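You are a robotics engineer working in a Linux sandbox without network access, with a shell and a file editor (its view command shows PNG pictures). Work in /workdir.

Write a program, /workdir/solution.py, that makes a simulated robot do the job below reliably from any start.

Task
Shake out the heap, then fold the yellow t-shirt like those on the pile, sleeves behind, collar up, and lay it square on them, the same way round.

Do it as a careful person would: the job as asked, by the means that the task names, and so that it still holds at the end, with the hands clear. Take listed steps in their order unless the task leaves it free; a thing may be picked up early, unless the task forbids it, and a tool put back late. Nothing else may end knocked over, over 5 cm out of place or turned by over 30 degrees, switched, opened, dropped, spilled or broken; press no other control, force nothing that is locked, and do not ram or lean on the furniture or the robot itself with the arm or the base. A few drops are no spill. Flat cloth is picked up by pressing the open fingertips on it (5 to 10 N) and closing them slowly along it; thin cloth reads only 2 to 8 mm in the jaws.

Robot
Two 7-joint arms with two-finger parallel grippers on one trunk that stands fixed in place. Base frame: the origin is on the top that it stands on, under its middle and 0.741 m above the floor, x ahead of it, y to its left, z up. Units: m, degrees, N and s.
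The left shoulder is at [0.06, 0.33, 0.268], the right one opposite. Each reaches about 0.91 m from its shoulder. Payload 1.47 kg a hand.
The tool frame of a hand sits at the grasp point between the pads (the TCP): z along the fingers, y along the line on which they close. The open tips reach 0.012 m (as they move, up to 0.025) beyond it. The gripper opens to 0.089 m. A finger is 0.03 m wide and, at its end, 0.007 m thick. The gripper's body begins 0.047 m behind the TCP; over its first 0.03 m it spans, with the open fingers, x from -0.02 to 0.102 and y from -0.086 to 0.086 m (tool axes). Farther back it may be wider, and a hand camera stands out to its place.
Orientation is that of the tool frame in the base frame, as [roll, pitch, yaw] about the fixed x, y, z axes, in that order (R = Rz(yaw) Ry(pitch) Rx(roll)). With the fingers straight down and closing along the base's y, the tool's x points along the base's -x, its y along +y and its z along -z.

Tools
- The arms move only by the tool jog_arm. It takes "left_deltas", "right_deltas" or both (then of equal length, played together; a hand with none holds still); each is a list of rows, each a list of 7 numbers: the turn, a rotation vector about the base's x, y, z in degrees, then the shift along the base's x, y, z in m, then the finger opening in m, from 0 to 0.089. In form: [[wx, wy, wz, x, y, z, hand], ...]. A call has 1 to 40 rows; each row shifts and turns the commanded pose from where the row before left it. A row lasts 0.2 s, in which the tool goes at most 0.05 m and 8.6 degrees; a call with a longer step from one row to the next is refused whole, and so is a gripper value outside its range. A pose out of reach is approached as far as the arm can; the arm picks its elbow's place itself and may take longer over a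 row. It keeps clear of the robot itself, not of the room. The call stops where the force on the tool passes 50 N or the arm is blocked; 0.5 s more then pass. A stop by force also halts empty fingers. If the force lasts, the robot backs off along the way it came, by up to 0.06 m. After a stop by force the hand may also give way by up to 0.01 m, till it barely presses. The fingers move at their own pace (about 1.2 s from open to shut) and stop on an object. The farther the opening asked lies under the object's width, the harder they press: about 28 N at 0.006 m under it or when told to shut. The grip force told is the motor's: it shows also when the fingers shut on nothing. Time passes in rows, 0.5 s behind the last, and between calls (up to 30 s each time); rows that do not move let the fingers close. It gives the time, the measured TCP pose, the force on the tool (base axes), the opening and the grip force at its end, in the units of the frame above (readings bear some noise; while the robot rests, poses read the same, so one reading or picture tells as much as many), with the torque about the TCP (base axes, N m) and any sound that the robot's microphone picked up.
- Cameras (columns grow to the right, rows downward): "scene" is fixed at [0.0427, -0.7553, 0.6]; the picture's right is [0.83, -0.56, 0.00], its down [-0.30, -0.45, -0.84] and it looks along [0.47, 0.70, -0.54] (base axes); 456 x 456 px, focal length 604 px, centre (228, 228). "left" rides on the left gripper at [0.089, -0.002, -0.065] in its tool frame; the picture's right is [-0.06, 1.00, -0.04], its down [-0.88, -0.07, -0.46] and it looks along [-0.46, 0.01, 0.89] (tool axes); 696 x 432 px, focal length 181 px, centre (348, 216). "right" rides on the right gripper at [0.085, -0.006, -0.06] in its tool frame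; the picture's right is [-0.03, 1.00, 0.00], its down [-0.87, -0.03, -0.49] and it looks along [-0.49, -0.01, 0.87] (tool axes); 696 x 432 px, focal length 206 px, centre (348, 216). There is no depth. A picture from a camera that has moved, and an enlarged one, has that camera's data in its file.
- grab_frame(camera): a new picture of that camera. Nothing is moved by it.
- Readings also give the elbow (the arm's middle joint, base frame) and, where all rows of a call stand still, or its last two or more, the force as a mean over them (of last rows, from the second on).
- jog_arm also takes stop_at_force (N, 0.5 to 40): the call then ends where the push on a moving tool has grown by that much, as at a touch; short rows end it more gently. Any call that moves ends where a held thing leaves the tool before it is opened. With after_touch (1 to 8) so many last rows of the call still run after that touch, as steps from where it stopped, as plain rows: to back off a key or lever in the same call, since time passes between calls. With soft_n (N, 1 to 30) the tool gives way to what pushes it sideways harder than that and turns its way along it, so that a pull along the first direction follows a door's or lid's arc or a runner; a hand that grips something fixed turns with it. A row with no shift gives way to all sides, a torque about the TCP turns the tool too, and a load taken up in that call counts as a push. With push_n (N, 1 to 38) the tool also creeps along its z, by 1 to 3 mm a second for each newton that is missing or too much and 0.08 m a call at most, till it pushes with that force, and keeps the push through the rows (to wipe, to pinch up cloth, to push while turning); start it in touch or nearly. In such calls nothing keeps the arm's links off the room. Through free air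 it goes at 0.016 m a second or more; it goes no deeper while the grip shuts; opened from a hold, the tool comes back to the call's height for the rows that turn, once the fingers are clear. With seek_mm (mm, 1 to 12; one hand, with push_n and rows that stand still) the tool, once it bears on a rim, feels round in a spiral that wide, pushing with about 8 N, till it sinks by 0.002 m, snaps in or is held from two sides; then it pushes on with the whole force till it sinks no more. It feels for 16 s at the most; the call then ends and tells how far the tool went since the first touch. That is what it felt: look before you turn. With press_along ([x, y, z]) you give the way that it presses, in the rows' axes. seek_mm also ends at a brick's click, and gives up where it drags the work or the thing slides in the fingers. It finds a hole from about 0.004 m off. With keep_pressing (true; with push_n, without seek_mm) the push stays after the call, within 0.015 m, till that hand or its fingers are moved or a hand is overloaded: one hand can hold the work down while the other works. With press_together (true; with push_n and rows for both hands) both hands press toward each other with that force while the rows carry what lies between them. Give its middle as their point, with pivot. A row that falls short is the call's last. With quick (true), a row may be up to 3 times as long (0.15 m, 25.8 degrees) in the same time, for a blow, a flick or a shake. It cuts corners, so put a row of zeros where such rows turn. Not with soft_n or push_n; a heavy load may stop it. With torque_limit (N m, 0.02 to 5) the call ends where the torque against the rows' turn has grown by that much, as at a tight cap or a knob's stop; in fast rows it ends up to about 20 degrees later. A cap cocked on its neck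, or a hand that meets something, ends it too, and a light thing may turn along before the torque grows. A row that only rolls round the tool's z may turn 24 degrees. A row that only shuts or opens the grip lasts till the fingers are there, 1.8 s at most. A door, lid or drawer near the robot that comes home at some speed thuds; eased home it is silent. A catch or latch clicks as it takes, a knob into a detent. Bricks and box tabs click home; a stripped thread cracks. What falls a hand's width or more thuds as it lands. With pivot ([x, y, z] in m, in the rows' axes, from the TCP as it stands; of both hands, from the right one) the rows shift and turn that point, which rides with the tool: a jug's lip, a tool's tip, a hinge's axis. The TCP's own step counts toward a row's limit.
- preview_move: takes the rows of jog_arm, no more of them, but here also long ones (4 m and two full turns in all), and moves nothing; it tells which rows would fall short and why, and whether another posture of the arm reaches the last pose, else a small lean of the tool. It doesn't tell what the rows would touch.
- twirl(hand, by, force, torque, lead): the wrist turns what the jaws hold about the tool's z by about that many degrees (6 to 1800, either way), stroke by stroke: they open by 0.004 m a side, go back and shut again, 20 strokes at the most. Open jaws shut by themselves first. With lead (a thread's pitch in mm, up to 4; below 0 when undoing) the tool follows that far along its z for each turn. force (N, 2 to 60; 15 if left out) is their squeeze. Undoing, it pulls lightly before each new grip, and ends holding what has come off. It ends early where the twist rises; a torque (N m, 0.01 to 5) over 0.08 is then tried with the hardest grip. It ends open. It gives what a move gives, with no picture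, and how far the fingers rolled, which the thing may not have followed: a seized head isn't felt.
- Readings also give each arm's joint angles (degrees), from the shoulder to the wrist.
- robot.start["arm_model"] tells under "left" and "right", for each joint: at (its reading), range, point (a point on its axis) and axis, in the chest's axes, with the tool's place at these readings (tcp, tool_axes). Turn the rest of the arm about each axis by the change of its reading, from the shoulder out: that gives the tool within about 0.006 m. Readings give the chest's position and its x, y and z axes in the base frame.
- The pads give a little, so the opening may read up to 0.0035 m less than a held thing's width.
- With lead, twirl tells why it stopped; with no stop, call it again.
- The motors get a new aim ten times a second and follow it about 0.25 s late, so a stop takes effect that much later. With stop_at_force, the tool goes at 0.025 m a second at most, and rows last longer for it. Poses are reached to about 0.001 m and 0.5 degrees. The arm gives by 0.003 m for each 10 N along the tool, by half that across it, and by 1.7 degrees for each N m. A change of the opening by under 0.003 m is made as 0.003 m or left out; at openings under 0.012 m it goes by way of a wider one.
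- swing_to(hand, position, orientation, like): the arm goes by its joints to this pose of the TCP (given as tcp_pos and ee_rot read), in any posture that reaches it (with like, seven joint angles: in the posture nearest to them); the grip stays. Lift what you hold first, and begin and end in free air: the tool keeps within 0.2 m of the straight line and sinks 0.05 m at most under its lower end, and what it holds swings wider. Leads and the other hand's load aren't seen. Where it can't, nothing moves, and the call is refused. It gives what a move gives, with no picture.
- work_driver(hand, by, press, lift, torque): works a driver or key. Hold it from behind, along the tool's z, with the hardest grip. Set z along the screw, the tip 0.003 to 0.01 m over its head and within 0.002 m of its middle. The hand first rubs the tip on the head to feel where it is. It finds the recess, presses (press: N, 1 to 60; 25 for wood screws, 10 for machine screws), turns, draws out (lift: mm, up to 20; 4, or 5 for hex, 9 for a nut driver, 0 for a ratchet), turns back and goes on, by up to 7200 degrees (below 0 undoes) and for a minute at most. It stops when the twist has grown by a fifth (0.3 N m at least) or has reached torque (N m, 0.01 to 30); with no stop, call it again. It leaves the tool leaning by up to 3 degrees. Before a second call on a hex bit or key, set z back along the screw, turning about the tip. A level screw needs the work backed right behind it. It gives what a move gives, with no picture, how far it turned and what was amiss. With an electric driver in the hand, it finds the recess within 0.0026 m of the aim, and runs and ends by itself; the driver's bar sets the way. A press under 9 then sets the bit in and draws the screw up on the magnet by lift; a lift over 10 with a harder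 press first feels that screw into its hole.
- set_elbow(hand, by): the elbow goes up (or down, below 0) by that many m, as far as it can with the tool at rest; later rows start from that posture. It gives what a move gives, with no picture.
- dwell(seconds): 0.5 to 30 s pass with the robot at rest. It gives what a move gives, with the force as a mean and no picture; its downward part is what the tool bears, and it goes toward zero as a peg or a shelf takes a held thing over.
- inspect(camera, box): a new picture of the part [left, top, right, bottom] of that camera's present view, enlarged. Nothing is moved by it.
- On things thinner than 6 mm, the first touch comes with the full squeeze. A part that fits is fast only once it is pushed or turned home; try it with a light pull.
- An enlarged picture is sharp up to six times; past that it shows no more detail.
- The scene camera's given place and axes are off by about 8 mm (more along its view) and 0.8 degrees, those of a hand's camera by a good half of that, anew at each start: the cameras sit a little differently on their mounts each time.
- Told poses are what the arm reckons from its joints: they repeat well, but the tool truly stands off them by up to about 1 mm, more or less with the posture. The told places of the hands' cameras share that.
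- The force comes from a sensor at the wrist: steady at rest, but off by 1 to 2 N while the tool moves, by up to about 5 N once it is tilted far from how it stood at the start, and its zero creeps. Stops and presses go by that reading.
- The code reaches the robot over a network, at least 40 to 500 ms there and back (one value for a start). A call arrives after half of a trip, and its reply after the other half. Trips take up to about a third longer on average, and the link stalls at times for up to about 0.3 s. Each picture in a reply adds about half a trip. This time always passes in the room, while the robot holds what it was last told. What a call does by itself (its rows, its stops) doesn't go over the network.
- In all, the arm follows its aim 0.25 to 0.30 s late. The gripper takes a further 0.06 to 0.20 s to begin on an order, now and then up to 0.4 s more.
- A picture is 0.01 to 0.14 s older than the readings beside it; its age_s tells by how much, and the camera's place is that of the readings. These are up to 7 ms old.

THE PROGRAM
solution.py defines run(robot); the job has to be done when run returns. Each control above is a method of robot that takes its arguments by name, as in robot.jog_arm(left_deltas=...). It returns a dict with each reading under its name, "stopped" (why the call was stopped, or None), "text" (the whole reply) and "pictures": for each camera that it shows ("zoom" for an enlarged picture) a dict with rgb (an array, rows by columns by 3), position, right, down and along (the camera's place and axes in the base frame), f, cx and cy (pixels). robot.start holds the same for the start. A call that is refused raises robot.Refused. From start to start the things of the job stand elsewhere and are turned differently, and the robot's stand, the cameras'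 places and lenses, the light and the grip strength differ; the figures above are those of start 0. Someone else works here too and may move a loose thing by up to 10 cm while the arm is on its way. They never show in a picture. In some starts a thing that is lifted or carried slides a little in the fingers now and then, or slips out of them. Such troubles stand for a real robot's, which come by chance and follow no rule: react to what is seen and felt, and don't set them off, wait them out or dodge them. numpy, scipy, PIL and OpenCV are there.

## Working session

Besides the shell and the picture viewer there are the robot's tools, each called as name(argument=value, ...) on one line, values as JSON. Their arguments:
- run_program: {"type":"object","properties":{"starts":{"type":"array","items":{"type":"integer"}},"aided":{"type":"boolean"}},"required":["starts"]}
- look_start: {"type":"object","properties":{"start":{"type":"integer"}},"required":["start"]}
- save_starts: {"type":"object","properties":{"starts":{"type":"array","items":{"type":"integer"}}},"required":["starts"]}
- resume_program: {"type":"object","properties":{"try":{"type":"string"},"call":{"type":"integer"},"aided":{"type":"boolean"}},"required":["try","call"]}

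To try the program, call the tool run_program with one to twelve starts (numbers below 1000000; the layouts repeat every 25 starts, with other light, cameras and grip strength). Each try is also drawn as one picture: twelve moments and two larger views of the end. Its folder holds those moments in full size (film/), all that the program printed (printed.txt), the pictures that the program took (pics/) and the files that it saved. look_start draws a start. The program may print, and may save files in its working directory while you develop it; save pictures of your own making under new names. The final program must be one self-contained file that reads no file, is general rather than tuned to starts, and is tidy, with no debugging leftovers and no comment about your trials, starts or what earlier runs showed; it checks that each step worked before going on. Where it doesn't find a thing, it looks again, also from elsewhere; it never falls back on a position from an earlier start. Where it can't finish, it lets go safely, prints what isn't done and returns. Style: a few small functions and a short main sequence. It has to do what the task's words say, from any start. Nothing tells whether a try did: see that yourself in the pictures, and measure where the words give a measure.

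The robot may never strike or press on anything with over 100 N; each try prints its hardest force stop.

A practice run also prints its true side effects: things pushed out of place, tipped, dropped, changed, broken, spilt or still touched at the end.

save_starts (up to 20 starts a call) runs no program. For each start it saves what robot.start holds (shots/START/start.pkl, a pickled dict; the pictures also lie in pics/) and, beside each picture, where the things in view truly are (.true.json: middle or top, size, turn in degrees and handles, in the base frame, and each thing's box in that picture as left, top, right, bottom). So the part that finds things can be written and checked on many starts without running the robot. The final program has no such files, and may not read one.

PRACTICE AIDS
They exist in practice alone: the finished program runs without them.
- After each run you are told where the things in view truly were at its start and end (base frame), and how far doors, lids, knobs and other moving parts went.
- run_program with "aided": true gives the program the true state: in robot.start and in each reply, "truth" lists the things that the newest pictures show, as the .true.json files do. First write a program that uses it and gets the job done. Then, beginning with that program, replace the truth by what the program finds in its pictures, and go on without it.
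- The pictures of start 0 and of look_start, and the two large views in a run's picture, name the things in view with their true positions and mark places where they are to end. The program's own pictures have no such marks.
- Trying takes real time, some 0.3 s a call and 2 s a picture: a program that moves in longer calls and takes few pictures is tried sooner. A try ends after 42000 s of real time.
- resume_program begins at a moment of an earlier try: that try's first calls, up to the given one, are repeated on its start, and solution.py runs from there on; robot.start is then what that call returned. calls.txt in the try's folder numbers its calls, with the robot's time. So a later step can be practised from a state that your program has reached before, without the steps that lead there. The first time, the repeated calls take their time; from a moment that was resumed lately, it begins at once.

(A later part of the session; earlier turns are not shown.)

```bash
cd /workdir; cat dev/core.py dev/job.py
```

```text
"""Shake out a heaped t-shirt, fold it like those on the pile and lay it on them."""
import itertools

import cv2
import numpy as np
from scipy import ndimage, optimize, spatial
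from scipy.spatial.transform import Rotation

HANDS = ("left", "right")
BASE = {"left": np.array([0.06, 0.33]), "right": np.array([0.06, -0.33])}
SHOULDER_Z, UPPER_ARM, FOREARM = 0.268, 0.298, 0.351
TOOL, WRIST_OFFSET, TIP = 0.271, 0.076, 0.024   # wrist to fingertips, wrist to tool axis, TCP to fingertips
WRIST_REACH = 0.63
OPEN = 0.089
ATTEMPTS, SHAKES = 5, 12

# The shirts. Their points are given along them from the hem, across them from the middle, and upward.
WIDTH, LENGTH = 0.32, 0.435
BODY = [0.05, 0.12, 0.2]   # where the width is measured
PRINT_SIZE, PRINT_ON_PILE = 0.092, np.array([-0.043, 0.002])
PILE_HALF, PILE_HEIGHT = np.array([0.113, 0.093]), 0.034


class Failed(Exception):
    """A step that did not work."""


class OutOfReach(Failed):
    """The hands cannot get at the cloth where it lies."""


# ---------------------------------------------------------------- geometry

def wrap(angle):
    return (angle + 180) % 360 - 180


def bearing(v):
    v = np.asarray(v)
    return np.degrees(np.arctan2(v[..., 1], v[..., 0]))


def unit(angle):
    return np.stack([np.cos(np.radians(angle)), np.sin(np.radians(angle))], -1)


def norm(v):
    return np.linalg.norm(v, axis=-1)


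def at_height(xy, z):
    xy = np.asarray(xy, float)[..., :2]
    return np.concatenate([xy, np.broadcast_to(z, xy.shape[:-1])[..., None]], -1)


def placed(points, frame):
    """Points (along, across[, height]) of one or many frames (x, y, angle), in the base frame."""
    points, frame = np.asarray(points, float), np.asarray(frame, float)
    frame = frame.reshape(frame.shape[:-1] + (1,) * (points.ndim - 1) + frame.shape[-1:])
    xy = frame[..., :2] + points[..., :1] * unit(frame[..., 2]) + points[..., 1:2] * unit(frame[..., 2] + 90)
    return at_height(xy, points[..., 2]) if points.shape[-1] == 3 else xy


def local(points, frame):
    return (np.asarray(points)[..., :2] - frame[:2]) @ np.stack([unit(frame[2]), unit(frame[2] + 90)], 1)


# ---------------------------------------------------------------- what the arms can reach

def azimuth(hand, tip):
    return bearing(np.asarray(tip)[..., :2] - BASE[hand])


def lean_for(hand, tip, wish=0):
    """The outward lean of the fingers nearest to the wish: far points need much, near ones less than none."""
    out, up = norm(tip[..., :2] - BASE[hand]), tip[..., 2] - SHOULDER_Z
    far, link = np.hypot(out, up), np.hypot(TOOL, WRIST_OFFSET)
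    slack = np.arccos(np.clip((far ** 2 + link ** 2 - WRIST_REACH ** 2) / (2 * far * link), -1, 1))
    outward = np.degrees(np.arctan2(out, -up) - np.arctan2(WRIST_OFFSET, TOOL) - slack)
    return np.clip(wish, outward, 220 * (out - np.interp(tip[..., 2], [0.02, 0.14], [0.215, 0.13])))


BALL_RADII = np.array([0.025, 0.055, 0.05, 0.055, 0.06, 0.055, 0.06, 0.07, 0.08, 0.07, 0.07])


def arm_balls(hand, tip):
    """Centres of balls that cover the arm from fingers to foot, and by how much it falls short."""
    out = norm(tip[..., :2] - BASE[hand])
    lean = lean_for(hand, tip)
    end, back = np.stack([out, tip[..., 2] - SHOULDER_Z], -1), unit(90 + lean)
    wrist = end + TOOL * back - WRIST_OFFSET * unit(lean)
    far = norm(wrist)
    bend = np.arccos(np.clip((far ** 2 + UPPER_ARM ** 2 - FOREARM ** 2) / (2 * far * UPPER_ARM), -1, 1))
    elbow = UPPER_ARM * unit(bearing(wrist) + np.degrees(bend))
    flat = np.stack([end + d * back for d in (0.03, 0.1, 0.18, 0.26)]
                    + [wrist + f * (elbow - wrist) for f in (0, 0.25, 0.5, 0.75, 1)]
                    + [0 * wrist, 0 * wrist - [0, 0.16]], -2)
    xy = BASE[hand] + flat[..., :1] * unit(azimuth(hand, tip))[..., None, :]
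    return at_height(xy, flat[..., 1] + SHOULDER_Z), far - WRIST_REACH


def room(tips):
    """The least gap between the arms, to the trunk and to their feet, with the fingertips at these points."""
    balls = {hand: arm_balls(hand, tip) for hand, tip in tips.items()}
    gaps = [np.where(short > 0.003, -short, (norm(centres[..., :2]) - BALL_RADII - 0.04).min(-1))
            for centres, short in balls.values()]
    gaps += [norm(tip[..., :2] - BASE[hand]) - 0.09 for hand, tip in tips.items()]
    if len(balls) == 2:
        apart = norm(balls["left"][0][..., :, None, :] - balls["right"][0][..., None, :, :])
        crossed = np.all([azimuth(hand, tips["left"]) < azimuth(hand, tips["right"]) for hand in HANDS], 0)
        gaps.append((apart - BALL_RADII[:, None] - BALL_RADII).min((-1, -2)) - 0.2 * crossed)
    return np.min(gaps, 0)


def strain(paths, pinch=True):
    """How awkward fingertip paths (..., point, xyz) are for the arms; they cannot be done from about 3 on."""
    cost = (np.maximum(0.07 - room(paths).min(-1), 0) / 0.05) ** 4
    for hand, path in paths.items():
        lean = np.abs(lean_for(hand, path))
        cost = cost + pinch * (lean[..., 0] / 20) ** 2 + (lean[..., -1] / 60) ** 2 + (lean.max(-1) / 150) ** 2
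    return cost


def shared_out(paths):
    """Two paths, by the hands that do them best."""
    return min((dict(zip(hands, paths)) for hands in (HANDS, HANDS[::-1])), key=strain)


def tilting(tilt):
    """The rotation that takes downward fingers toward a level vector, by its length in degrees."""
    return Rotation.from_rotvec(at_height(tilt[..., ::-1] * [1, -1], 0), degrees=True)


def tilt_for(hand, poses):
    """The tilts that the poses wish for, changed as far as the arm needs."""
    out = unit(azimuth(hand, poses))
    wish = (poses[:, 4:] * out).sum(1)
    return poses[:, 4:] + out * (lean_for(hand, poses, wish) - wish)[:, None]


# ---------------------------------------------------------------- moving

def part(ways, which):
    return {hand: way[which] for hand, way in ways.items()}


def raised(poses, by):
    return {hand: pose + by * (np.arange(pose.shape[-1]) == 2) for hand, pose in poses.items()}


class Arms:
    """Moves the hands. A pose is the fingertips' x, y, z, the bearing of the camera and the wished tilt (x, y)."""

    def __init__(self, robot):
        self.robot, self.reading = robot, robot.start
        self.opening = dict.fromkeys(HANDS, OPEN)

    def tcp(self, hand):
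        return (np.array(self.reading[hand + "_tcp_pos"]),
                Rotation.from_euler("xyz", self.reading[hand + "_ee_rot"], degrees=True))

    def pose(self, hand):
        position, rotation = self.tcp(hand)
        along = rotation.apply([0, 0, 1])
        tilt = unit(bearing(along)) * bearing([-along[2], norm(along[:2])])
        return np.r_[position + TIP * along, bearing((tilting(tilt).inv() * rotation).apply([1, 0, 0])), tilt]

    def jog(self, rows, **options):
        """Plays rows of turns and shifts; tells whether all of them ran."""
        for first in range(0, len(next(iter(rows.values()))), 40):
            deltas = {hand + "_deltas": [[*map(float, row), self.opening[hand]][:7] for row in part[first:first + 40]]
                      for hand, part in rows.items()}
            self.reading = self.robot.jog_arm(**deltas, **options)
            if self.reading["stopped"] or "out of reach" in self.reading["text"]:
                return False
        return True

    def move(self, ways, step=0.04, ease=True, **options):
        """Takes the hands through their poses together, by at most step metres a row."""
        turn = 20 if options.get("quick") else 7.5
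        ways = {hand: np.vstack([self.pose(hand), way]) for hand, way in ways.items()}
        for way in ways.values():
            way[:, 3] = np.unwrap(way[:, 3], period=360)
        last = len(way) - 1

        def rows_at(times, hand):
            poses = np.stack([np.interp(times, np.arange(last + 1), column) for column in ways[hand].T], -1)
            upright = Rotation.from_euler("xz", np.c_[np.full(len(poses), 180), poses[:, 3]], degrees=True)
            tips, turns = poses[:, :3], tilting(tilt_for(hand, poses)) * upright
            askew = (self.tcp(hand)[1] * turns[0].inv()).as_rotvec()
            turns = Rotation.from_rotvec(np.maximum(1 - times, 0)[:, None] * askew) * turns
            return np.hstack([(turns[1:] * turns[:-1].inv()).as_rotvec(degrees=True),
                              np.diff(tips - TIP * turns.apply([0, 0, 1]), axis=0)])

        fine = np.linspace(0, last, 60 * last + 1)
        effort = np.max([np.maximum(norm(rows[:, :3]) / turn, norm(rows[:, 3:]) / step)
                         for rows in (rows_at(fine, hand) for hand in ways)], 0)
        effort = np.r_[0, np.cumsum(effort + 1e-9)]
        pace = np.ones(int(np.ceil(effort[-1])))
        if ease:
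            pace = np.convolve(pace, [1, 1, 1])
        times = np.interp(np.r_[0, np.cumsum(pace)] / pace.sum() * effort[-1], effort, fine)
        return self.jog({hand: rows_at(times, hand) for hand in ways}, **options)

    def travel(self, goals):
        """Takes empty hands to their poses: up, across by a way that keeps the arms apart, and down."""
        now = {hand: self.pose(hand) for hand in HANDS}
        goals = {**now, **goals}

        def way(hand, tucked):
            ends = np.array([now[hand], goals[hand]])
            ends[:, 2] = np.maximum(ends[:, 2], 0.16)
            poses = np.linspace(*ends, 9)
            if tucked:
                out = np.interp(np.arange(9), [0, 2, 6, 8], np.repeat(azimuth(hand, ends), 2))
                far = np.interp(np.arange(9), [0, 2, 6, 8], np.insert(norm(ends[:, :2] - BASE[hand]), 1, [0.24, 0.24]))
            else:
                out, far = np.linspace(*azimuth(hand, ends), 9), np.linspace(*norm(ends[:, :2] - BASE[hand]), 9)
            poses[:, :2] = BASE[hand] + far[:, None] * unit(out)
            poses[:, 3] = out + np.linspace(*wrap(ends[:, 3] - azimuth(hand, ends)), 9)
            return poses

        options = [{"left": way("left", a), "right": way("right", b)} for a, b in ((0, 0), (1, 0), (0, 1), (1, 1))]
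        best = max(options, key=lambda ways: min(room({h: w[1:-1, :3] for h, w in ways.items()}).min(), 0.06))
        if not self.move(best, step=0.1, ease=False, quick=True):
            self.unwind()
            self.move({hand: way[-1] for hand, way in best.items()})
        self.unwind()

    def unwind(self):
        """Brings elbows that have wandered sideways back over their arms."""
        for hand in HANDS:
            joints, pose = self.reading[hand + "_joint angles"], self.pose(hand)
            if max(abs(joints[2]), abs(joints[4])) > 20:
                out, sign = azimuth(hand, pose), np.sign(BASE[hand][1])
                like = [-sign * out, 0, 0, 100, 0, 80, sign * wrap(pose[3] - out)]
                try:
                    self.reading = self.robot.swing_to(hand=hand, position=self.reading[hand + "_tcp_pos"],
                                                       orientation=self.reading[hand + "_ee_rot"], like=[*map(float, like)])
                except self.robot.Refused:
                    continue

    def shift(self, hands, by, rows=1, **options):
        return self.jog({hand: [np.r_[0, 0, 0, np.divide(by, rows)]] * rows for hand in hands}, **options)

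    def holds(self, hands):
        return all(self.opening[hand] == 0 and self.reading[hand + "_width"] > 0.0008 for hand in hands)

    def near(self, poses):
        return all(norm(self.pose(hand)[:3] - pose[:3]) < 0.025 for hand, pose in poses.items())

    def press(self, hands, force):
        """Lets the fingertips sink till they bear on what is under them."""
        for rows in (3, 4, 6, 10, 10):
            self.shift(hands, [0, 0, 0], rows, push_n=force)
            if all(self.reading[hand + "_wrist_force"][2] > 0.6 * force for hand in hands):
                break

    def pinch(self, poses, opening):
        """Presses the open fingertips on the cloth at these poses and closes them slowly."""
        self.opening.update(dict.fromkeys(poses, opening))
        self.travel(poses)
        if self.move(raised(poses, 0.045)):
            self.move(raised(poses, 0.006), ease=False, stop_at_force=12)
            self.press(poses, 7)
        if not self.near(poses):
            raise OutOfReach("the hands do not get down to the cloth")
        self.opening.update(dict.fromkeys(poses, 0.0))
        widths = np.r_[np.arange(opening - 0.005, 0.012, -0.005), 0, 0]
        self.jog(dict.fromkeys(poses, [[0, 0, 0.3 * (-1) ** k, 0, 0, 0, w] for k, w in enumerate(widths)]), push_n=7)

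    def carry(self, ways, step=0.035):
        self.move(ways, step)
        if not self.holds(ways):
            raise Failed("the shirt slipped from the fingers")
        if not self.near(part(ways, -1)):
            raise Failed("the arms were stopped")

    def release(self, hands):
        self.opening.update(dict.fromkeys(hands, 0.035))
        self.jog({hand: [np.r_[0, 0, 0, self.tcp(hand)[1].apply([0, 0, -back])] for back in [0.002] * 4 + [0.03] * 2]
                  for hand in hands})


# ---------------------------------------------------------------- ways of two hands

CORNERS = np.array([[0, 0], [0, 0.16], [0.26, 0.16], [0.26, 0.195], [0.33, 0.2], [0.39, 0.16], [0.435, 0.055], [0.425, 0]])
OUTLINE = np.vstack([np.linspace(a, b, 6) * [1, side] for a, b in itertools.pairwise(CORNERS) for side in (1, -1)])
HEM_SPAN = WIDTH - 0.022
CREASE = np.array([[0.022, 0.083, 0.155], [0.403, 0.075, 0.185]])   # its ends, and how high they are raised
MIDDLE_SPAN = 0.13
LIFTING = np.array([[0.21, 0, 0.006], [0.21, 0, 0.15], [0.21, 0, 0.29]])
STACKING = np.array([[-0.135, 0, 0.235], [-0.13, 0, 0.175], [0.052, 0, 0.05], [0.086, 0, 0.025]])


def laying(length):
    """The path on which a hanging sheet of this length is drawn down flat."""
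    return np.array([[length + 0.05, 0, length + 0.03], [length - 0.04, 0, length - 0.035], [0.06, 0, 0.045], [0.02, 0, 0.009]])


def between(middles, line, span):
    """Both hands' fingertips, a span apart round these middles; line is the bearing from right to left."""
    half = at_height(np.asarray(span)[..., None] / 2 * unit(line), 0)
    return {"left": middles + half, "right": middles - half}


def abreast(path, frames, sign, span):
    """Both hands beside a path given in a frame; with sign 1 the left hand is on the frame's left."""
    return between(placed(path, frames), frames[..., 2:] + 90 * sign, span)


def side_fold(frames, side, crease=CREASE):
    """The paths on which the ends of a crease are raised till the side hangs free, and laid down on top of it."""
    swing = np.array([[0, 0, 0], [0, -0.3, 0.47], [0, -0.95, 1], [0, -0.42, 0.5], [0, -0.09, 0.16], [0, 0.01, 0.06]])
    return [placed(([along, across, 0] + up * swing) * [1, side, 1], frames) for along, across, up in crease]


def joined(*paths):
    """Two-hand paths, linked by moves in which the line between the hands turns without the arms crossing."""
    whole = paths[0]
    for path in paths[1:]:
        ends = [(p["left"][k], p["right"][k]) for p, k in ((whole, -1), (path, 0))]
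< truncated lines 323-340 >
...e(paths):
    """Poses for hands that are close together: turned alike and leaning apart."""
    line = bearing(paths["left"] - paths["right"])
    heading = min(line, line + 180, key=lambda heading: max(twist(hand, paths[hand], heading) for hand in HANDS))
    left = np.c_[paths["left"], heading, -3 * unit(line)]
    return {"left": left, "right": np.c_[paths["right"], heading, tilt_for("left", left) + 20 * unit(line)]}


def posed(paths):
    """Poses for two paths: jaws closing square to the line between the hands, unless they would not be level."""
    line = paths["left"] - paths["right"]
    if norm(line[0]) < 0.19:
        return side_by_side(paths)
    options = []
    for hand in HANDS:
        path = paths[hand]
        options.append([])
        for turn in range(0, 360, 15):
            heading = bearing(line) + turn
            cost = unit(turn)[1] ** 2 + (cant(hand, path[0], heading[0]) / 6) ** 2
            cost += (twist(hand, path, heading) / 165) ** 12
            options[-1].append((cost, np.c_[path, heading, 0 * path[:, :2]]))

    def cost_of(left, right):
        gap = np.min([norm(left[1][:, :2] + a * unit(left[1][:, 3]) - right[1][:, :2] - b * unit(right[1][:, 3]))
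                      for a, b in ((0, 0.09), (0.09, 0), (0.09, 0.09))])
        return left[0] + right[0] + 100 * max(0.115 - gap, 0)

    best = min(itertools.product(*options), key=lambda both: cost_of(*both))
    return {hand: option[1] for hand, option in zip(HANDS, best)}


def best_place(bench, outline, sign, span, afterwards):
    """The frame at which a hanging sheet is best laid down: on free table, and handy for the arms now and afterwards."""
    frames = np.stack(np.meshgrid(np.arange(0.1, 0.66, 0.015), np.arange(-0.5, 0.5, 0.015), np.arange(-180, 180, 7.5)), -1)
    frames = frames[bench.free(frames[..., :2]) > min(0.12, bench.free(bench.middle) / 2)]
    length = outline[:, 0].max()
    frames[:, :2] -= length / 2 * unit(frames[:, 2])

    def cramped(frames):
        body = bench.free(placed(np.clip(outline, [0, -WIDTH / 2], [length, WIDTH / 2]), frames)).min(-1)
        whole = bench.free(placed(outline, frames)).min(-1)
        return (np.minimum(body - 0.03, 0) / 0.025) ** 2 + (np.minimum(whole - 0.015, 0) / 0.06) ** 2

    cost = np.zeros(len(frames))
    for term in (cramped, lambda frames: strain(abreast(laying(length), frames, sign, span), pinch=False), afterwards):
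        hopeful = cost < cost.min() + 2
        frames, cost = frames[hopeful], cost[hopeful] + term(frames[hopeful])
    return frames[cost.argmin()]


def to_take(bench, sign, *places):
    """The cost of taking the shirt by both its sides, so far along the frames."""
    return lambda frames: sum(5 * bench.hindrance(abreast([[along, 0, 0]], frames, sign, HEM_SPAN)) for along in places)


def to_fold(frames):
    """The cost of folding both sides of a shirt that lies at these frames, and of lifting it by its middle."""
    def for_side(paths):
        return strain(paths) + sum((cant(hand, paths[hand][..., 0, :], frames[..., 2]) / 7) ** 2 for hand in HANDS)

    sides = [np.min([for_side(dict(zip(hands, side_fold(frames, side)))) for hands in (HANDS, HANDS[::-1])], 0)
             for side in (1, -1)]
    middle = abreast(LIFTING, frames, -1, MIDDLE_SPAN)
    overturned = wrap(azimuth("right", middle["right"][..., 0, :]) - frames[..., 2] - 150) - 90
    return sum(sides) + 2 * strain(middle) + np.clip(overturned / 12, 0, 2) ** 2


# ---------------------------------------------------------------- shaking out

def grip(arms, ways, opening, inward):
    """Pinches the cloth where the ways begin; a hand that gets none of it tries again, nearer to a point inside it."""
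    poses = raised(part(ways, 0), 0.005)
    arms.pinch(poses, opening)
    if not arms.holds(poses):
        for hand, pose in poses.items():
            pose[:2] += (not arms.holds([hand])) * 0.01 * unit(bearing(inward - pose[:2]))
        arms.release(poses)
        arms.pinch(poses, max(opening, 0.04))
    if not arms.holds(poses):
        raise Failed("the fingers do not get hold of the cloth")


def draw_down(arms, bench, hand):
    """Lets the shirt hang from one hand and draws it down across the middle of the table."""
    side = np.sign(BASE[hand][1])
    path = np.vstack([at_height(arms.pose(hand), 0.4),
                      at_height(bench.middle, bench.z) + [[0, -0.12 * side, 0.5], [0, 0.16 * side, 0.04]]])
    poses = np.c_[path, azimuth(hand, path), 0 * path[:, :2]]
    arms.travel({**SURVEYS[1], hand: poses[0]})
    arms.move({hand: poses[1:]})
    arms.release([hand])


def put_down(arms, bench):
    """Lets go of the shirt without dropping it."""
    for hand, other in (HANDS[::-1], HANDS):
        if arms.holds([hand]) and arms.pose(hand)[2] > 0.1:
            arms.release([other])
            return draw_down(arms, bench, hand)
    return arms.release(HANDS)


def fetch(arms, bench, points):
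    """Takes the shirt to the middle of the table, by the handiest of these points."""
    middle = points.mean(0)
    costs = {hand: bench.hindrance({hand: points[:, None]}) + 5 * norm(points - middle) for hand in HANDS}
    hand = min(HANDS, key=lambda hand: costs[hand].min())
    pick = points[costs[hand].argmin()] + [0, 0, bench.z]
    arms.travel(SURVEYS[1])
    grip(arms, {hand: [np.r_[pick, azimuth(hand, pick), 0, 0]]}, 0.04, middle[:2])
    draw_down(arms, bench, hand)


def stretch(arms):
    """Draws the hands apart till the cloth between them is taut; returns their span."""
    def span_and_pull():
        line = arms.pose("left")[:3] - arms.pose("right")[:3]
        pull = np.subtract(arms.reading["right_wrist_force"], arms.reading["left_wrist_force"]) / 2
        return norm(line), line / norm(line), pull @ line / norm(line)

    arms.shift(HANDS, [0, 0, 0], 3)
    span, line, slack = span_and_pull()
    pull = slack
    while span < 0.43 and pull - slack < 0.7:
        arms.jog({hand: [np.r_[0, 0, 0, step * line]] + [np.zeros(6)] * 3 for hand, step in zip(HANDS, (0.014, -0.014))})
        if not arms.holds(HANDS):
            raise Failed("the shirt slipped from the fingers")
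        span, line, pull = span_and_pull()
    return span


def shake_and_lay(arms, bench, picks, inward, path, frame, sign, slack=False):
    """Lifts the shirt by two points, shakes it and draws it down along a frame; returns the bearing of its trail."""
    if bench.hindrance(picks) > 3:
        raise OutOfReach("the shirt lies too near to the pile or the robot, or too far")
    span = norm(picks["left"][0] - picks["right"][0])
    paths = joined({hand: tip + [[0, 0, 0], [0, 0, 0.15]] for hand, tip in picks.items()},
                   between(at_height([bench.middle], 0.52), 90, span), abreast(path, frame, sign, span))
    ways = posed(raised(paths, bench.z))
    grip(arms, ways, 0.04 if slack else 0.032, inward)
    bench.felt(min(arms.pose(hand)[2] for hand in HANDS))
    arms.carry(part(ways, np.s_[1:7]), 0.045)
    if slack:
        apart = (paths["left"] - paths["right"]) * (stretch(arms) / span - 1) / 2
        ways["left"][:, :3] += apart
        ways["right"][:, :3] -= apart
    arms.jog(dict.fromkeys(HANDS, [[0, 0, 0, 0, 0, up] for up in (-0.07, 0, 0.07, 0) * 2]), quick=True)
    arms.carry(part(ways, np.s_[7:12]))
    arms.shift(HANDS, [0, 0, 0], 3)
    arms.carry(part(ways, np.s_[12:]))
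    arms.release(HANDS)
    return frame[2]


def open_out(arms, bench, cells, trail):
    """Shakes a heap out by two far corners."""
    picks = shared_out(at_height(far_corners(cells, trail), 0)[:, None])
    length = 0.3 if trail is None else 0.36
    outline = np.vstack([np.clip(OUTLINE, [0, -0.17], [length, 0.17]), [[0, 0.22], [0, -0.22]]])
    frame = best_place(bench, outline, -1, 0.42, to_take(bench, 1, 0.275))
    return shake_and_lay(arms, bench, picks, cells.mean(0), laying(length + 0.02), frame, -1, slack=True)


def lay_by_hem(arms, bench, cells, hem, turn_over):
    """Shakes the shirt by its hem and lays it down for folding, or first so that the hands can change corners."""
    picks = {sign: {hand: hem_corner(cells, hem, side * sign)[None] for hand, side in zip(HANDS, (1, -1))}
             for sign in (1, -1)}
    taken = 1 if strain(picks[-1]) > max(1.2, strain(picks[1])) else -1
    sign = -taken if turn_over else taken
    length, afterwards = (LENGTH, to_fold) if sign == -1 else (0.28, to_take(bench, -1, 0.01))
    frame = best_place(bench, np.minimum(OUTLINE, length), sign, HEM_SPAN, afterwards)
    return shake_and_lay(arms, bench, picks[taken], cells.mean(0), laying(length), frame, sign)


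def lay_by_shoulders(arms, bench, cells, hem):
    """Shakes the shirt by its shoulders, so that a hem that is tucked under falls open."""
    picks = {hand: placed([[edge(cells, hem, [0.2, across], 0, 0.03)[0] - 0.016, across, 0]], hem)
             for hand, across in zip(HANDS, (-0.13, 0.13))}
    frame = best_place(bench, [LENGTH, 0] - OUTLINE, 1, 0.26, to_take(bench, 1, 0.02, LENGTH - 0.03))
    return shake_and_lay(arms, bench, picks, cells.mean(0), laying(LENGTH), frame, 1)


def spread_out(arms, bench):
    """Shakes the shirt out till it lies flat and face up where it can be folded; returns its points and its hem."""
    trail, near_misses = None, 0
    for _ in range(SHAKES):
        cells = bench.shirt()
        hem = find_hem(cells)
        length, width = (0, 0) if hem is None else openness(cells, hem)
        try:
            if hem is None:
                trail = open_out(arms, bench, cells, trail)
            elif length < 0.8 or to_fold(hem) > 5:
                trail = lay_by_hem(arms, bench, cells, hem, turn_over=False)
            elif (mark := bench.print_near(np.r_[cells.mean(0), hem[2]], bench.z + 0.004, 0.11)) is None:
                trail = lay_by_hem(arms, bench, cells, hem, turn_over=True)
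            elif length < 0.88 or local(mark, hem)[0] < LENGTH / 2 or near_misses % 3 == 2 and width < 0.93:
                trail, near_misses = lay_by_shoulders(arms, bench, cells, hem), near_misses + 1
            elif min(length + 0.04, width) < 0.955 - 0.015 * min(near_misses, 2):
                trail, near_misses = lay_by_hem(arms, bench, cells, hem, turn_over=False), near_misses + 1
            else:
                return cells, centred(cells, hem, BODY)
        except OutOfReach:
            fetch(arms, bench, at_height(cells[::50], 0))
    raise Failed("the shirt does not come to lie flat")


# ---------------------------------------------------------------- folding

def fold_side(arms, bench, cells, hem, side):
    """Folds one side with its sleeve behind the body; returns the points that the shirt then covers."""
    for _ in range(2):
        crease = CREASE.copy()
        crease[1, 0] = min(crease[1, 0], edge(cells, hem, [0.2, side * crease[1, 1]], 0, 0.03)[0] - 0.024)
        crease[0, 0] += edge(cells, hem, [0.1, side * crease[0, 1]], 180, 0.03)[0]
        ways = posed(shared_out([path + [0, 0, bench.z] for path in side_fold(hem, side, crease)]))
        grip(arms, ways, 0.045, cells.mean(0))
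        arms.carry(part(ways, np.s_[1:]), 0.03)
        arms.release(HANDS)
        cells, stations = bench.shirt(), np.arange(0.05, 0.38, 0.04)
        reach = side * side_edges(cells, hem, stations)[(1 - side) // 2]
        if np.abs(reach - np.interp(stations, *CREASE.T[:2]) - 0.016).max() < 0.016:
            return cells
    raise Failed("a side does not fold behind")


def fold_sides(arms, bench, cells, hem):
    """Folds the shirt into a strip and returns its frame. The second fold allows for how the first came out."""
    folded = fold_side(arms, bench, cells, hem, -1)
    left, right = side_edges(folded, hem, BODY).mean(1)
    drawn = left - side_edges(cells, hem, BODY)[0].mean()
    wider = np.clip(0.6 * (0.238 - (left - right)), -0.005, 0.006)
    hem = np.r_[placed([0, drawn + wider], hem), hem[2]]
    folded = fold_side(arms, bench, folded, hem, 1)
    return squared(folded, centred(folded, hem, [*BODY, 0.27, 0.36]))


def squared(cells, strip):
    """A strip's frame, moved so that its middle lies a packet's length from the collar and runs as the hem does."""
    collar = np.mean([edge(cells, strip, [0.3, across], 0, 0.04)[0] for across in (0.055, -0.055)])
    left, right = (edge(cells, strip, [0.1, across], 180, 0.03) for across in (0.06, -0.06))
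    angle = strip[2] + np.clip(0.7 * (bearing(left - right) - 90), -4, 4)
    return np.r_[placed([collar - 0.22, 0], strip) - LIFTING[0, 0] * unit(angle), angle]


def lay_on_pile(arms, bench, strip):
    """Lifts the strip by its middle, so that it hangs doubled, and lays it on the pile, collar first."""
    pile = bench.pile + [0, 0, 180]
    ways = side_by_side(joined(abreast(LIFTING + [0, 0, bench.z], strip, -1, MIDDLE_SPAN),
                               abreast(STACKING + [0, 0, bench.pile_z], pile, 1, MIDDLE_SPAN)))
    for way, side in zip(ways.values(), (1, -1)):
        way[-4:-1, 4:] -= 14 * unit(pile[2] + 90 * side)   # keeps the hanging sides from flaring
        way[-2:, 4:] -= 25 * unit(pile[2])   # lays the fold flat
    grip(arms, ways, 0.07, strip[:2])
    arms.carry(part(ways, np.s_[1:8]), 0.03)
    arms.shift(HANDS, [0, 0, 0], 3)
    arms.carry(part(ways, np.s_[8:]), 0.03)
    arms.release(HANDS)


def check_pile(bench):
    """Makes sure that the shirt lies square on the pile, with nothing sticking out."""
    bench.stand_round(bench.pile, 0.45, 25)
    mark = bench.print_near(bench.pile_print(), bench.pile_z + 0.032, 0.08)
    cells = bench.cloth(bench.pile, 0.22, bench.pile_z + 0.012, bench.on_table)
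    if mark is None or mark[3] < bench.pile_z + 0.015:
        raise Failed("the shirt's front is not on top of the pile")
    if norm(local(mark, bench.pile_print())) > 0.025 or abs(mark[2] - bench.pile[2]) > 10:
        raise Failed("the shirt lies askew on the pile")
    if (np.abs(local(cells, bench.pile)) > PILE_HALF + 0.025).sum() * CELL ** 2 > 0.0001:
        raise Failed("part of the shirt sticks out of the pile")


def clear_pile(arms, bench):
    """Takes the shirt off the pile again, if it lies there."""
    bench.stand_round(bench.pile, 0.45, 25)
    mark = bench.print_near(bench.pile_print(), bench.pile_z, 0.12)
    if mark is None or mark[3] > bench.pile_z + 0.015:
        fetch(arms, bench, at_height([bench.pile_print() if mark is None else mark], PILE_HEIGHT + 0.02))


def run(robot):
    arms, bench, trouble = Arms(robot), None, None
    for _ in range(ATTEMPTS):
        try:
            bench = bench or Bench(arms)
            if trouble:
                clear_pile(arms, bench)
            cells, hem = spread_out(arms, bench)
            strip = fold_sides(arms, bench, cells, hem)
            lay_on_pile(arms, bench, strip)
            check_pile(bench)
            return
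        except (Failed, robot.Refused) as failure:
            trouble = failure
            put_down(arms, bench)
    print("The shirt is not folded and on the pile:", trouble)
```

```bash
cd /workdir; cat dev/see.py; sed -n 36,62p dev/job.py; cat dev/x14.py; cat dev/x12.py dev/x13.py
```

```text
# ---------------------------------------------------------------- the bench

def looking(left, right):
    """Both hands' poses, from their fingertips' x, y, z, the bearing of the camera and the lean toward it."""
    return {hand: np.r_[view[:4], view[4] * unit(view[3])] for hand, view in zip(HANDS, (left, right))}


SURVEYS = [looking([0.39, 0.21, 0.55, -30, 24], [0.39, -0.26, 0.55, 11, 17]),
           looking([0.33, 0.4, 0.55, 30, 10], [0.33, -0.4, 0.55, -30, 10]),
           looking([0.5, 0.2, 0.5, -20, 20], [0.5, -0.2, 0.5, 20, 20])]


def mount_errors(views):
    """The errors of both cameras' mounts that make views (camera, picture, frame) of a print agree, and its height."""
    def misfits(guess):
        rows = []
        for camera, picture, frame in views:
            pixels = project(picture, placed([[0, 0, PILE_HEIGHT], [0.05, 0, PILE_HEIGHT]], frame))
            middle, ahead = on_level(remounted(picture, guess[4:].reshape(2, 6)[camera]), pixels, guess[3])
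            rows += [*(middle - guess[:2]) / 0.0007, wrap(2 * (bearing(ahead - middle) - guess[2]))]
        return np.r_[rows, guess[4:] / np.tile([0.004, 0.004, 0.006, 0.008, 0.008, 0.008], 2)]

    fit = optimize.least_squares(misfits, np.r_[views[0][2], PILE_HEIGHT, np.zeros(12)])
    if np.abs(fit.fun).max() > 6:
        raise Failed("the views of the pile do not agree")
    return fit.x[4:].reshape(2, 6), fit.x[3]


class Bench:
    """What the hands' cameras tell of the table, the pile and the shirt. The pile's frame points to its collars."""

    def __init__(self, arms):
        self.arms, self.errors = arms, np.zeros((2, 6))
        mark = self.search_print()
        views = []
        for height, heading in ((0.45, 25), (0.2, 25), (0.2, 140), (0.45, 140)):
            self.stand_round(mark, height, heading)
            for camera, picture in enumerate(self.close_ups(mark, 0.13)):
                frame, match = find_print(picture, PILE_HEIGHT, mark, 0.04)
                if match > 0.8:
                    views.append((camera, picture, frame))
        if len(views) < 5:
            raise Failed("the pile is not seen clearly")
        self.errors, self.pile_z = mount_errors(views)
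        self.z = self.pile_z - PILE_HEIGHT
        self.stand(SURVEYS[0])
        self.table, self.half = find_table(self.pictures, self.z)
        mark[2] += 180 * (local(self.cloth(mark, 0.17, self.pile_z, self.on_table), mark)[:, 0].sum() < 0)
        self.pile = np.r_[placed(-PRINT_ON_PILE, mark), mark[2]]
        points = grid([0.4, 0, 0], 0.4, 0.01).reshape(-1, 2)
        self.middle = points[(self.free(points) - 0.3 * norm(points - [0.4, 0])).argmax()]

    def felt(self, height):
        """Corrects the table's height by that of fingertips which bear on cloth."""
        if abs(height - 0.003 - self.pile_z + PILE_HEIGHT) < 0.008:
            self.z = min(height - 0.003, self.z + 0.002)

    def on_table(self, points):
        return np.minimum(-off_box(local(points, self.table), self.half), off_robot(points))

    def off_pile(self, points):
        return off_box(local(points, self.pile), PILE_HALF)

    def free(self, points):
        """How far points lie inside the free part of the table."""
        return np.minimum(self.on_table(points), self.off_pile(points))

    def hindrance(self, picks):
        """The strain of pinching at these points, and more where a finger may meet the pile."""
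        gap = np.min([self.off_pile(pick[..., 0, :]) for pick in picks.values()], 0)
        return strain(picks) + np.clip((0.07 - gap) / 0.036, 0, 2) ** 4

    def stand(self, poses):
        """Takes the open hands to these poses and a picture with each."""
        self.arms.opening.update(dict.fromkeys(HANDS, OPEN))
        self.arms.travel(poses)
        self.pictures = self.trued(self.arms.robot.grab_frame(camera=hand)["pictures"][hand] for hand in HANDS)

    def stand_round(self, point, height, heading):
        tips = [np.r_[max(point[0], 0.33), point[1] + 0.22 * side, height] for side in (1, -1)]
        self.stand({hand: np.r_[tip, -side * heading, 15 * unit(bearing(point[:2] - tip[:2]))]
                    for hand, tip, side in zip(HANDS, tips, (1, -1))})

    def trued(self, pictures):
        return [{**remounted(picture, error), "tcp": self.arms.tcp(hand)}
                for hand, picture, error in zip(HANDS, pictures, self.errors)]

    def close_ups(self, centre, radius):
        return self.trued(self.arms.robot.inspect(camera=hand, box=box_round(whole, centre, radius))["pictures"]["zoom"]
                          for hand, whole in zip(HANDS, self.pictures))

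    def cloth(self, centre, radius, height, region):
        points = grid([*centre[:2], self.table[2]], radius, CELL)
        return find_cloth(self.close_ups(centre, radius), points, height, region(points))

    def print_near(self, frame, height, radius):
        """The x, y, angle and height of a print near this frame and turned like it; None if there is none."""
        pictures = self.close_ups(frame, radius + 0.09)
        frames, matches = map(np.array, zip(*[find_print(picture, height, frame, radius) for picture in pictures]))
        if matches.max() < 0.65:
            return None
        clear = matches > matches.max() - 0.15
        rays = [picture["position"] for picture in pictures] - at_height(frames, height)
        slants = rays[:, :2] / rays[:, 2:]
        higher = clear.all() * (frames[0, :2] - frames[1, :2]) @ (slants[1] - slants[0]) / norm(slants[1] - slants[0]) ** 2
        frames[:, 2] = frame[2] + wrap(2 * (frames[:, 2] - frame[2])) / 2
        return np.r_[frames[clear].mean(0), height + higher]

    def pile_print(self):
        return np.r_[placed(PRINT_ON_PILE, self.pile), self.pile[2]]

    def search_print(self):
        for survey in SURVEYS:
            self.stand(survey)
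            for picture in self.pictures:
                mark = self.print_near(find_print(picture, PILE_HEIGHT, [0.3, 0], 0.6)[0], PILE_HEIGHT, 0.04)
                if mark is not None:
                    return mark[:3]
        raise Failed("the pile is not to be seen")

    def shirt(self):
        """The points of the table that the shirt covers. The pile is found anew too, as it may have been moved."""
        for survey in SURVEYS:
            self.stand(survey)
            mark = self.print_near(self.pile_print(), self.pile_z, 0.12)
            if mark is None or abs(mark[3] - self.pile_z) > 0.02:
                continue
            self.pile = np.r_[placed(-PRINT_ON_PILE, mark), mark[2]]
            centre, radius = self.middle, 0.35 if survey is SURVEYS[0] else 0.55
            for _ in range(3):
                cells = self.cloth(centre, radius, self.z + 0.004, self.free)
                if len(cells) * CELL ** 2 < 0.015:
                    break
                middle, reach = cv2.minEnclosingCircle(cells.astype(np.float32))
                if 0.02 < radius - reach - norm(middle - centre) and radius < reach + 0.14:
                    return cells
                centre, radius = np.array(middle), reach + 0.06
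        raise Failed("the shirt or the pile is not to be seen")
def joined(*paths):
    """Two-hand paths, linked by moves in which the line between the hands turns without the arms crossing."""
    whole = paths[0]
    for path in paths[1:]:
        ends = [(p["left"][k], p["right"][k]) for p, k in ((whole, -1), (path, 0))]
        link = np.linspace(*[[*(a + b) / 2, 90 + wrap(bearing(a - b) - 90), norm(a - b)] for a, b in ends], 6)[1:-1]
        link = between(link[:, :3], link[:, 3], link[:, 4])
        whole = {hand: np.vstack([whole[hand], link[hand], path[hand]]) for hand in HANDS}
    return whole


def cant(hand, tip, heading):
    """How far from level the jaws close, with the lean that the arm needs there."""
    return lean_for(hand, tip) * unit(heading - azimuth(hand, tip))[..., 1]


def twist(hand, path, heading):
    """How far the wrist must turn on a path; it counts more where that takes the camera to the arm's foot."""
    roll = np.unwrap(wrap(heading - azimuth(hand, path)), period=360)
    return (np.abs(roll) + 40 * (norm(path[:, :2] - BASE[hand]) < 0.22)).max()


def side_by_side(paths):
    """Poses for hands that are close together: turned alike and leaning apart."""
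    line = bearing(paths["left"] - paths["right"])
    heading = min(line, line + 180, key=lambda heading: max(twist(hand, paths[hand], heading) for hand in HANDS))
    left = np.c_[paths["left"], heading, -3 * unit(line)]
LIMIT = 420; ATTEMPTS = 1
def tuck(arms, B, face):
    path = np.array([[-0.06, 0, 0.08], [-0.06, 0, 0.012], [-0.06, 0, 0.012], [-0.06, 0, 0.03], [-0.06, 0, 0.1]]) + [0, 0, B.pile_z]
    s = 2 * face + 0.03
    ways = side_by_side(abreast(path, B.pile + [0, 0, 180], 1, [0.28, 0.28, s, s + 0.03, s + 0.03]))
    arms.opening.update(dict.fromkeys(HANDS, 0.04))
    arms.travel(part(ways, 0)); arms.move(part(ways, 0))
    arms.move(part(ways, np.s_[1:3]), ease=False, stop_at_force=6)
    truth3(B)
    arms.move(part(ways, np.s_[3:]))
def truth3(B):
    T = B.arms.robot.grab_frame(camera="right").get("truth"); T = T["things"] if isinstance(T, dict) else T
    s = [t for t in T if "yellow" in t["name"]][0]; mm = lambda k: np.round(1000 * local(np.array(s[k]), B.pile)).astype(int)
    c = mm("corners"); print("sh", np.sort(c[c[:, 0] > 0, 1]), "hem", mm("own_corners")[:2, 1], "neck", mm("neck")[1], "top", round(1000 * (s["top_z"] - B.pile_z)), "z", round(1000 * (s["centre"][2] - B.pile_z), 1), end=" | ")
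def check_pile(B):
    tops = []
    for face in (None, 0.084, 0.07, 0.056):
        if face: tuck(B.arms, B, face)
        top_view(B); truth3(B); print(); tops.append(DATA["top"]); keep("tops", tops)
LIMIT = 760
FAULT = {3: "hem", 0: "side", 2: "flip", 6: "stack"}.get(START % 25); PASS = [0]
_c = check_pile
def check_pile(B):
    PASS[0] += 1
    try: _c(B)
    finally: truth2(B); keep("end%d" % PASS[0], DATA["end"])
    if PASS[0] == 1: raise Failed("forced")
_carry = Arms.carry
def carry(self, ways, step=0.035):
    global FAULT
    import sys
    who = sys._getframe(1).f_code.co_name; who2 = sys._getframe(2).f_code.co_name
    if PASS[0] == 1 and (FAULT == "hem" and who2 == "lay_by_hem" or FAULT == "side" and who == "fold_side" or FAULT == "stack" and who == "lay_on_pile"):
        _carry(self, ways if FAULT != "side" else part(ways, np.s_[:2]), step)
        hands = HANDS if FAULT == "stack" else ["left"]; FAULT = None; print("drop")
        self.jog({h: [[0] * 6 + [0.04]] for h in hands}); self.shift(hands, [0, 0, 0.05], 2); self.jog({h: [[0] * 6 + [0.0]] for h in hands})
        raise Failed("dropped")
    _carry(self, ways, step)
Arms.carry = carry
_lbs = lay_by_shoulders
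def lay_by_shoulders(arms, bench, shoulders, chest, turn_over=False):
    global FAULT
    note("shoulders", turn_over)
    if FAULT == "flip" and PASS[0] == 1: FAULT, turn_over = None, True
    _lbs(arms, bench, shoulders, chest, turn_over)
LIMIT = 420
_c = check_pile
def check_pile(B):
    try: _c(B)
    finally: truth2(B); top_view(B)
```

```bash
cd /workdir; cat dev/cam.py dev/prn.py dev/mask.py dev/shape.py; time python3 dev/t34.py
```

```text
# ---------------------------------------------------------------- pictures

def project(picture, points):
    """Columns and rows of base-frame points; far outside the picture for those behind the camera."""
    ray = np.asarray(points, float) - picture["position"]
    depth = np.maximum(ray @ picture["along"], 1e-3)[..., None]
    return np.stack([ray @ picture["right"], ray @ picture["down"]], -1) * picture["f"] / depth + [picture["cx"], picture["cy"]]


def remounted(picture, error):
    """The picture with its camera shifted and turned a little, in the camera's own axes."""
    names = ("right", "down", "along")
    axes = np.array([picture[name] for name in names])
    turned = Rotation.from_rotvec(error[3:]).apply(np.eye(3)) @ axes
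    return {**picture, **dict(zip(names, turned)), "position": picture["position"] + error[:3] @ axes}


def on_level(picture, pixels, height):
    """The points at a height that these pixels show."""
    rays = (pixels - [picture["cx"], picture["cy"]]) / picture["f"] @ [picture["right"], picture["down"]] + picture["along"]
    return (picture["position"] + rays * (height - picture["position"][2]) / rays[..., 2:])[..., :2]


def box_round(picture, centre, radius):
    """The part of a picture that shows a round patch of the table."""
    size = np.array(picture["rgb"].shape[1::-1])
    rim = project(picture, at_height(centre[:2] + radius * unit(np.arange(0, 360, 20)), 0.01))
    box = size * min(1, (np.ptp(rim, axis=0) / size).max())
    corner = np.clip((rim.min(0) + rim.max(0) - box) / 2, 0, size - box)
    return [int(v) for v in (*corner, *(corner + box))]


def grid(frame, half, cell):
    """The base-frame points of a square raster round a frame; rows run across it, columns along it."""
    steps = np.arange(-half, half + cell / 2, cell)
    return placed(np.stack(np.meshgrid(steps, steps), -1), frame)


def from_above(picture, points, height):
    """A hand picture's log colours at the points of a level raster, and where they are seen clear of the fingers."""
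    points = at_height(points, height)
    pixels = (project(picture, points) - 0.5).astype(np.float32)
    colours = cv2.remap(picture["rgb"].astype(np.float32), pixels, None, cv2.INTER_LINEAR,
                        borderMode=cv2.BORDER_REPLICATE)
    seen = np.all((pixels >= 0) & (pixels <= np.array(picture["rgb"].shape[1::-1]) - 1), -1)
    return np.log(colours + 12), seen & past_fingers(picture, points)


def past_fingers(picture, points):
    """Whether the lines of sight to these points pass the open fingers."""
    tcp, axes = picture["tcp"][0], picture["tcp"][1].as_matrix()
    eye, ray = (picture["position"] - tcp) @ axes, (points - picture["position"]) @ axes
    crossing = eye + ray * eye[0] / np.maximum(-ray[..., :1], 1e-6)
    return crossing[..., 2] > np.interp(np.abs(crossing[..., 1]), [0.029, 0.03, 0.075, 0.15], [-0.025, 0.036, 0.036, -0.025])


def blur(image, sigma):
    return cv2.GaussianBlur(np.asarray(image, np.float32), (0, 0), sigma)


def grown(mask, cells):
    """The mask grown by so many cells, or shrunk if below 0."""
    if cells < 0:
        return ~grown(~mask, -cells)
    return cv2.distanceTransform((~mask).astype(np.uint8), cv2.DIST_L2, 5) <= cells


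def largest(mask, where=True):
    """The patch of the mask that has the most cells in a region."""
    labels = ndimage.label(mask)[0]
    return mask & (labels == np.bincount(labels[mask & where], minlength=1).argmax())


def agreed(masks, seen):
    """The cells that are in the masks of all views that see them."""
    return np.any(seen, 0) & np.all(np.array(masks) | ~np.array(seen), 0)


def light(colours):
    return colours[..., :2].mean(-1)


def chroma(colours):
    return np.ascontiguousarray(colours[..., ::2] - colours[..., 1:2])


def print_chroma(points):
    """The look of the pinwheel on a shirt's chest, at points along and across from its middle."""
    red, blue, white, yellow = (0.9, -0.1), (-0.2, 0.4), (0, -0.05), (0.1, -0.8)
    sectors = np.float32([white, blue, white, red])[(bearing(points) // 45).astype(int) % 4]
    return np.where(np.abs(points).max(-1, keepdims=True) < PRINT_SIZE / 2, sectors, np.float32(yellow))


def find_print(picture, height, around, radius):
    """The frame of the best pinwheel near a point, up to a half turn, and how well it matches (1 at best)."""
    points = grid([*around[:2], 0], radius + 0.06, 0.004)
    colours, seen = from_above(picture, points, height)
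    best = (-1, None)
    for angle in range(0, 180, 10):
        pattern = blur(print_chroma(grid([0, 0, -angle], 0.06, 0.004)), 0.7)
        match = cv2.matchTemplate(chroma(colours), pattern, cv2.TM_CCOEFF_NORMED) * seen[15:-15, 15:-15]
        if match.max() > best[0]:
            best = match.max(), np.r_[points[15:-15, 15:-15].reshape(-1, 2)[match.argmax()], angle]
    pattern = blur(print_chroma(grid([0, 0, 0], 0.06, 0.0005)), 2.5)[::3, ::3]

    def mismatch(change):
        patch = from_above(picture, grid(best[1] + change * [0.002, 0.002, 3], 0.06, 0.0015), height)[0]
        return -cv2.matchTemplate(chroma(patch), pattern, cv2.TM_CCOEFF_NORMED).item()

    fit = optimize.minimize(mismatch, np.zeros(3), method="Nelder-Mead", options={"initial_simplex": np.eye(4, 3), "xatol": 0.02})
    return best[1] + fit.x * [0.002, 0.002, 3], -fit.fun


def tidied(mask, gap=2, thin=3):
    """The largest patch of the mask, without gaps, holes and thin parts."""
    closed = grown(ndimage.binary_fill_holes(grown(mask, gap)), -gap)
    return grown(largest(grown(closed, -thin)), 1.5 * thin) & closed


def roughness(colours, seen):
    """How much more the light varies along the raster's rows than it does on bare wood."""
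    rough = np.log(blur(np.abs(cv2.Sobel(blur(light(colours), 1.4), -1, 2, 0)), 1.5) + 1e-4)
    return seen * np.minimum(rough - np.percentile(blur(rough, 3)[seen], 25), 1.5) if seen.any() else 0 * rough


def rimmed(colours, seen, patch):
    """A generous patch cut back to the dark specks of the cloth and the dark line round it."""
    dark = blur(light(colours), 2) - blur(light(colours), 0.6)
    dark -= np.clip(ndimage.median_filter(dark, (1, 41)), -0.012, 0.012)
    marks = seen & grown(patch, 2) & (dark > min(np.percentile(dark[patch], 88), 0.025))
    return tidied(marks | grown(patch, -16), gap=7)


def cloth_odds(colours, cloth, wood):
    """Log odds that a cell is cloth rather than wood, by hues learnt from two samples; shading does not count."""
    colours = blur(colours, 0.7)
    if cloth.any():
        cloth = cloth & (norm(chroma(colours) - np.median(chroma(colours)[cloth], 0)) < 0.25)
    if min(cloth.sum(), wood.sum()) < 100:
        return 0
    cloth, wood = colours[cloth], colours[wood]
    spread = (np.cov(cloth.T) + np.cov(wood.T) + 1e-4 * np.eye(3)) / 2
    shading, contrast = spread.sum(0) / norm(spread.sum(0)), cloth.mean(0) - wood.mean(0)
    way = np.linalg.solve(spread + np.outer(shading, shading), contrast)
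    return np.clip((colours - wood.mean(0) - contrast / 2) @ way, -5, 5) * min(contrast @ way / 16, 1)


def find_cloth(pictures, points, height, inside):
    """The points that are cloth in all pictures, of a raster along the grain: wood is smooth that way, cloth is not.

    inside tells how far each point lies inside the part of the table that is searched."""
    views, seen = zip(*[from_above(picture, points, height) for picture in pictures])
    floor = [(inside < 0.025) & (light(view) < np.percentile(light(view), 75) - 0.9) for view in views]
    seen = [s & (inside > 0.003) & ~grown(f, 2) for s, f in zip(seen, floor)]
    clear = [grown(s, -4) for s in seen]
    rough = sum(map(roughness, views, clear)) / np.maximum(np.sum(clear, 0), 1)
    mask = seed = tidied(blur(rough, 3) > 0.6, thin=12)
    if not seed.any():
        return points[seed]

    def sorted_by_hue(hints, smooth, near):
        cloth = grown(mask, -6) | grown(seed, -14)
        wood = (blur(rough, 2.5) < smooth) & grown(mask, near) & ~grown(mask, 3)
        odds = [cloth_odds(view, s & cloth, s & wood) + hint for view, s, hint in zip(views, clear, hints)]
        return tidied(agreed([tidied(s & (blur(o, 0.8) > 0)) for o, s in zip(odds, seen)], seen))

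    texture = np.where(np.any(clear, 0), np.clip(5 * (rough - 0.68), -3, 1), -1)
    for sample in ((0.25, 500), (0.5, 500), (0.9, 30)):
        mask = sorted_by_hue([texture] * len(views), *sample)
    rims = [rimmed(view, s, mask | seed) for view, s in zip(views, seen)]
    return points[sorted_by_hue([4.0 * grown(rim, -1) + 4.0 * grown(rim, -12) - 2 for rim in rims], 0.9, 30)]


# ---------------------------------------------------------------- the shirt's shape

CELL = 0.002


def edge(cells, frame, start, direction, width=0.05):
    """Where the cloth ends, going from a point of a frame in a direction; in that frame's coordinates."""
    lane = local(local(cells, frame), np.r_[start, direction])
    inside = (lane[:, 0] > 0) * np.maximum(1 - np.abs(2 * lane[:, 1] / width), 0)
    return start + unit(direction) * inside.sum() * CELL ** 2 * 2 / width


def far_corners(cells, trail):
    """Two places to take the cloth by, just inside pointed corners that lie far apart.

    If the cloth was laid down trailing toward some bearing, the first is the corner that hung lowest."""
    rim = cells[spatial.ConvexHull(cells).vertices]
    distances = norm(rim[:, None] - cells)
    blunt = 0.25 * (distances < 0.04).sum(1) * CELL ** 2 / (np.pi * 0.04 ** 2)
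    lowest = 0 if trail is None else 5 * rim @ unit(trail)
    merit = norm(rim[:, None] - rim) - blunt + (lowest - blunt)[:, None]
    return np.array([cells[distances[k] < 0.038].mean(0) for k in np.unravel_index(merit.argmax(), merit.shape)])


def find_hem(cells):
    """The frame at the middle of the hem, pointing up the shirt; None unless the lower body lies open."""
    def fit(angle):
        along, across = local(cells[::3], np.r_[0, 0, angle]).T
        start = np.quantile(along, min(0.03 * WIDTH / CELL ** 2 / len(cells), 1)) - 0.03
        along, across = along[along < start + 0.2], across[along < start + 0.2]
        middle = np.median(across)
        inside = (np.abs(across - middle) < WIDTH / 2) & (along > start)
        misfit = 1 + (len(inside) - 2 * inside.sum()) * 3 * CELL ** 2 / (0.2 * WIDTH)
        return misfit, np.r_[placed([start, middle], [0, 0, angle]), angle]

    misfit, hem = min(map(fit, range(360)), key=lambda found: found[0])
    return hem if misfit < (0.25 if len(cells) * CELL ** 2 > 0.78 * WIDTH * LENGTH else 0.15) else None


def hem_corner(cells, hem, side):
    """The place to pinch at a corner of the hem."""
    across = edge(cells, hem, [0.045, 0], 90 * side)[1]
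    return placed([edge(cells, hem, [0.1, across - 0.04 * side], 180)[0] + 0.011, across - 0.011 * side, 0], hem)


def side_edges(cells, frame, stations):
    """How far across the left and the right edge lie, at some distances along a frame."""
    return np.array([[edge(cells, frame, [along, 0], 90 * side)[1] for along in stations] for side in (1, -1)])


def openness(cells, hem):
    """What parts of the shirt's length and width lie spread out."""
    length = min(edge(cells, hem, [0.2, across], 0, 0.03)[0] for across in (0.08, -0.08))
    left, right = side_edges(cells, hem, BODY)
    return length / LENGTH, (left - right).min() / WIDTH


def centred(cells, frame, stations):
    """The frame moved onto the hem, and onto the line that runs between the side edges and through the collar."""
    points = local(cells, frame)
    collar = points[points[:, 0] > points[:, 0].max() - 0.05].mean(0)
    slope, across = np.polyfit([*stations, collar[0]], [*side_edges(cells, frame, stations).mean(0), collar[1]], 1)
    start = edge(cells, frame, [0.1, across], 180, 0.14)
    return np.r_[placed(start, frame), frame[2] + np.degrees(slope)]
729 -0.008 0.035 -0.4 grain -0.9 | 745 -0.011 0.013 0.9 grain 0.4 | 732 -0.206 -0.016 10.0 grain 2.5 | 719 -0.007 0.018 0.1 grain 3.6 | 712 -0.009 0.014 -0.0 grain 1.0 | 705 -0.005 0.016 0.2 grain 1.7 | 704 -0.007 0.032 -0.2 grain 0.8 | 600 -0.007 0.015 0.3 grain 4.8 | 591 -0.004 0.012 0.3 grain -1.2 | 550 -0.010 0.014 0.7 grain 3.7 | 566 -0.009 0.016 0.6 grain -1.4 | 538 -0.073 0.028 5.7 grain 11.7 | 200 -0.004 0.019 0.2 grain 3.2 | 210 -0.003 0.014 -0.6 grain 2.9 | 212 -0.006 0.016 -0.6 grain 1.9 | 219 -0.004 0.025 -0.7 grain 2.8 | 204 -0.003 0.039 0.2 grain 3.2 | 205 -0.006 0.017 0.4 grain 2.9 | 216 -0.005 0.019 -0.3 grain -1.3 | 220 -0.002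 0.016 0.8 grain 0.3 | 204 -0.002 0.039 0.2 grain 3.2 | 219 -0.004 0.022 0.1 grain 4.1 | 244 -0.006 0.024 -1.0 grain 4.0 | 269 -0.003 0.020 -0.3 grain 3.2 | 300 -0.015 0.017 0.9 grain 4.9 | 394 -0.006 0.025 0.1 grain 3.6 | 431 -0.001 0.017 0.2 grain 1.7 | 91 grain errors [-4.6 -2.8 -2.6 -2.2  5.5  7.   7.1 11.7]
real	0m18.431s
user	0m17.502s
sys	0m1.235s
```

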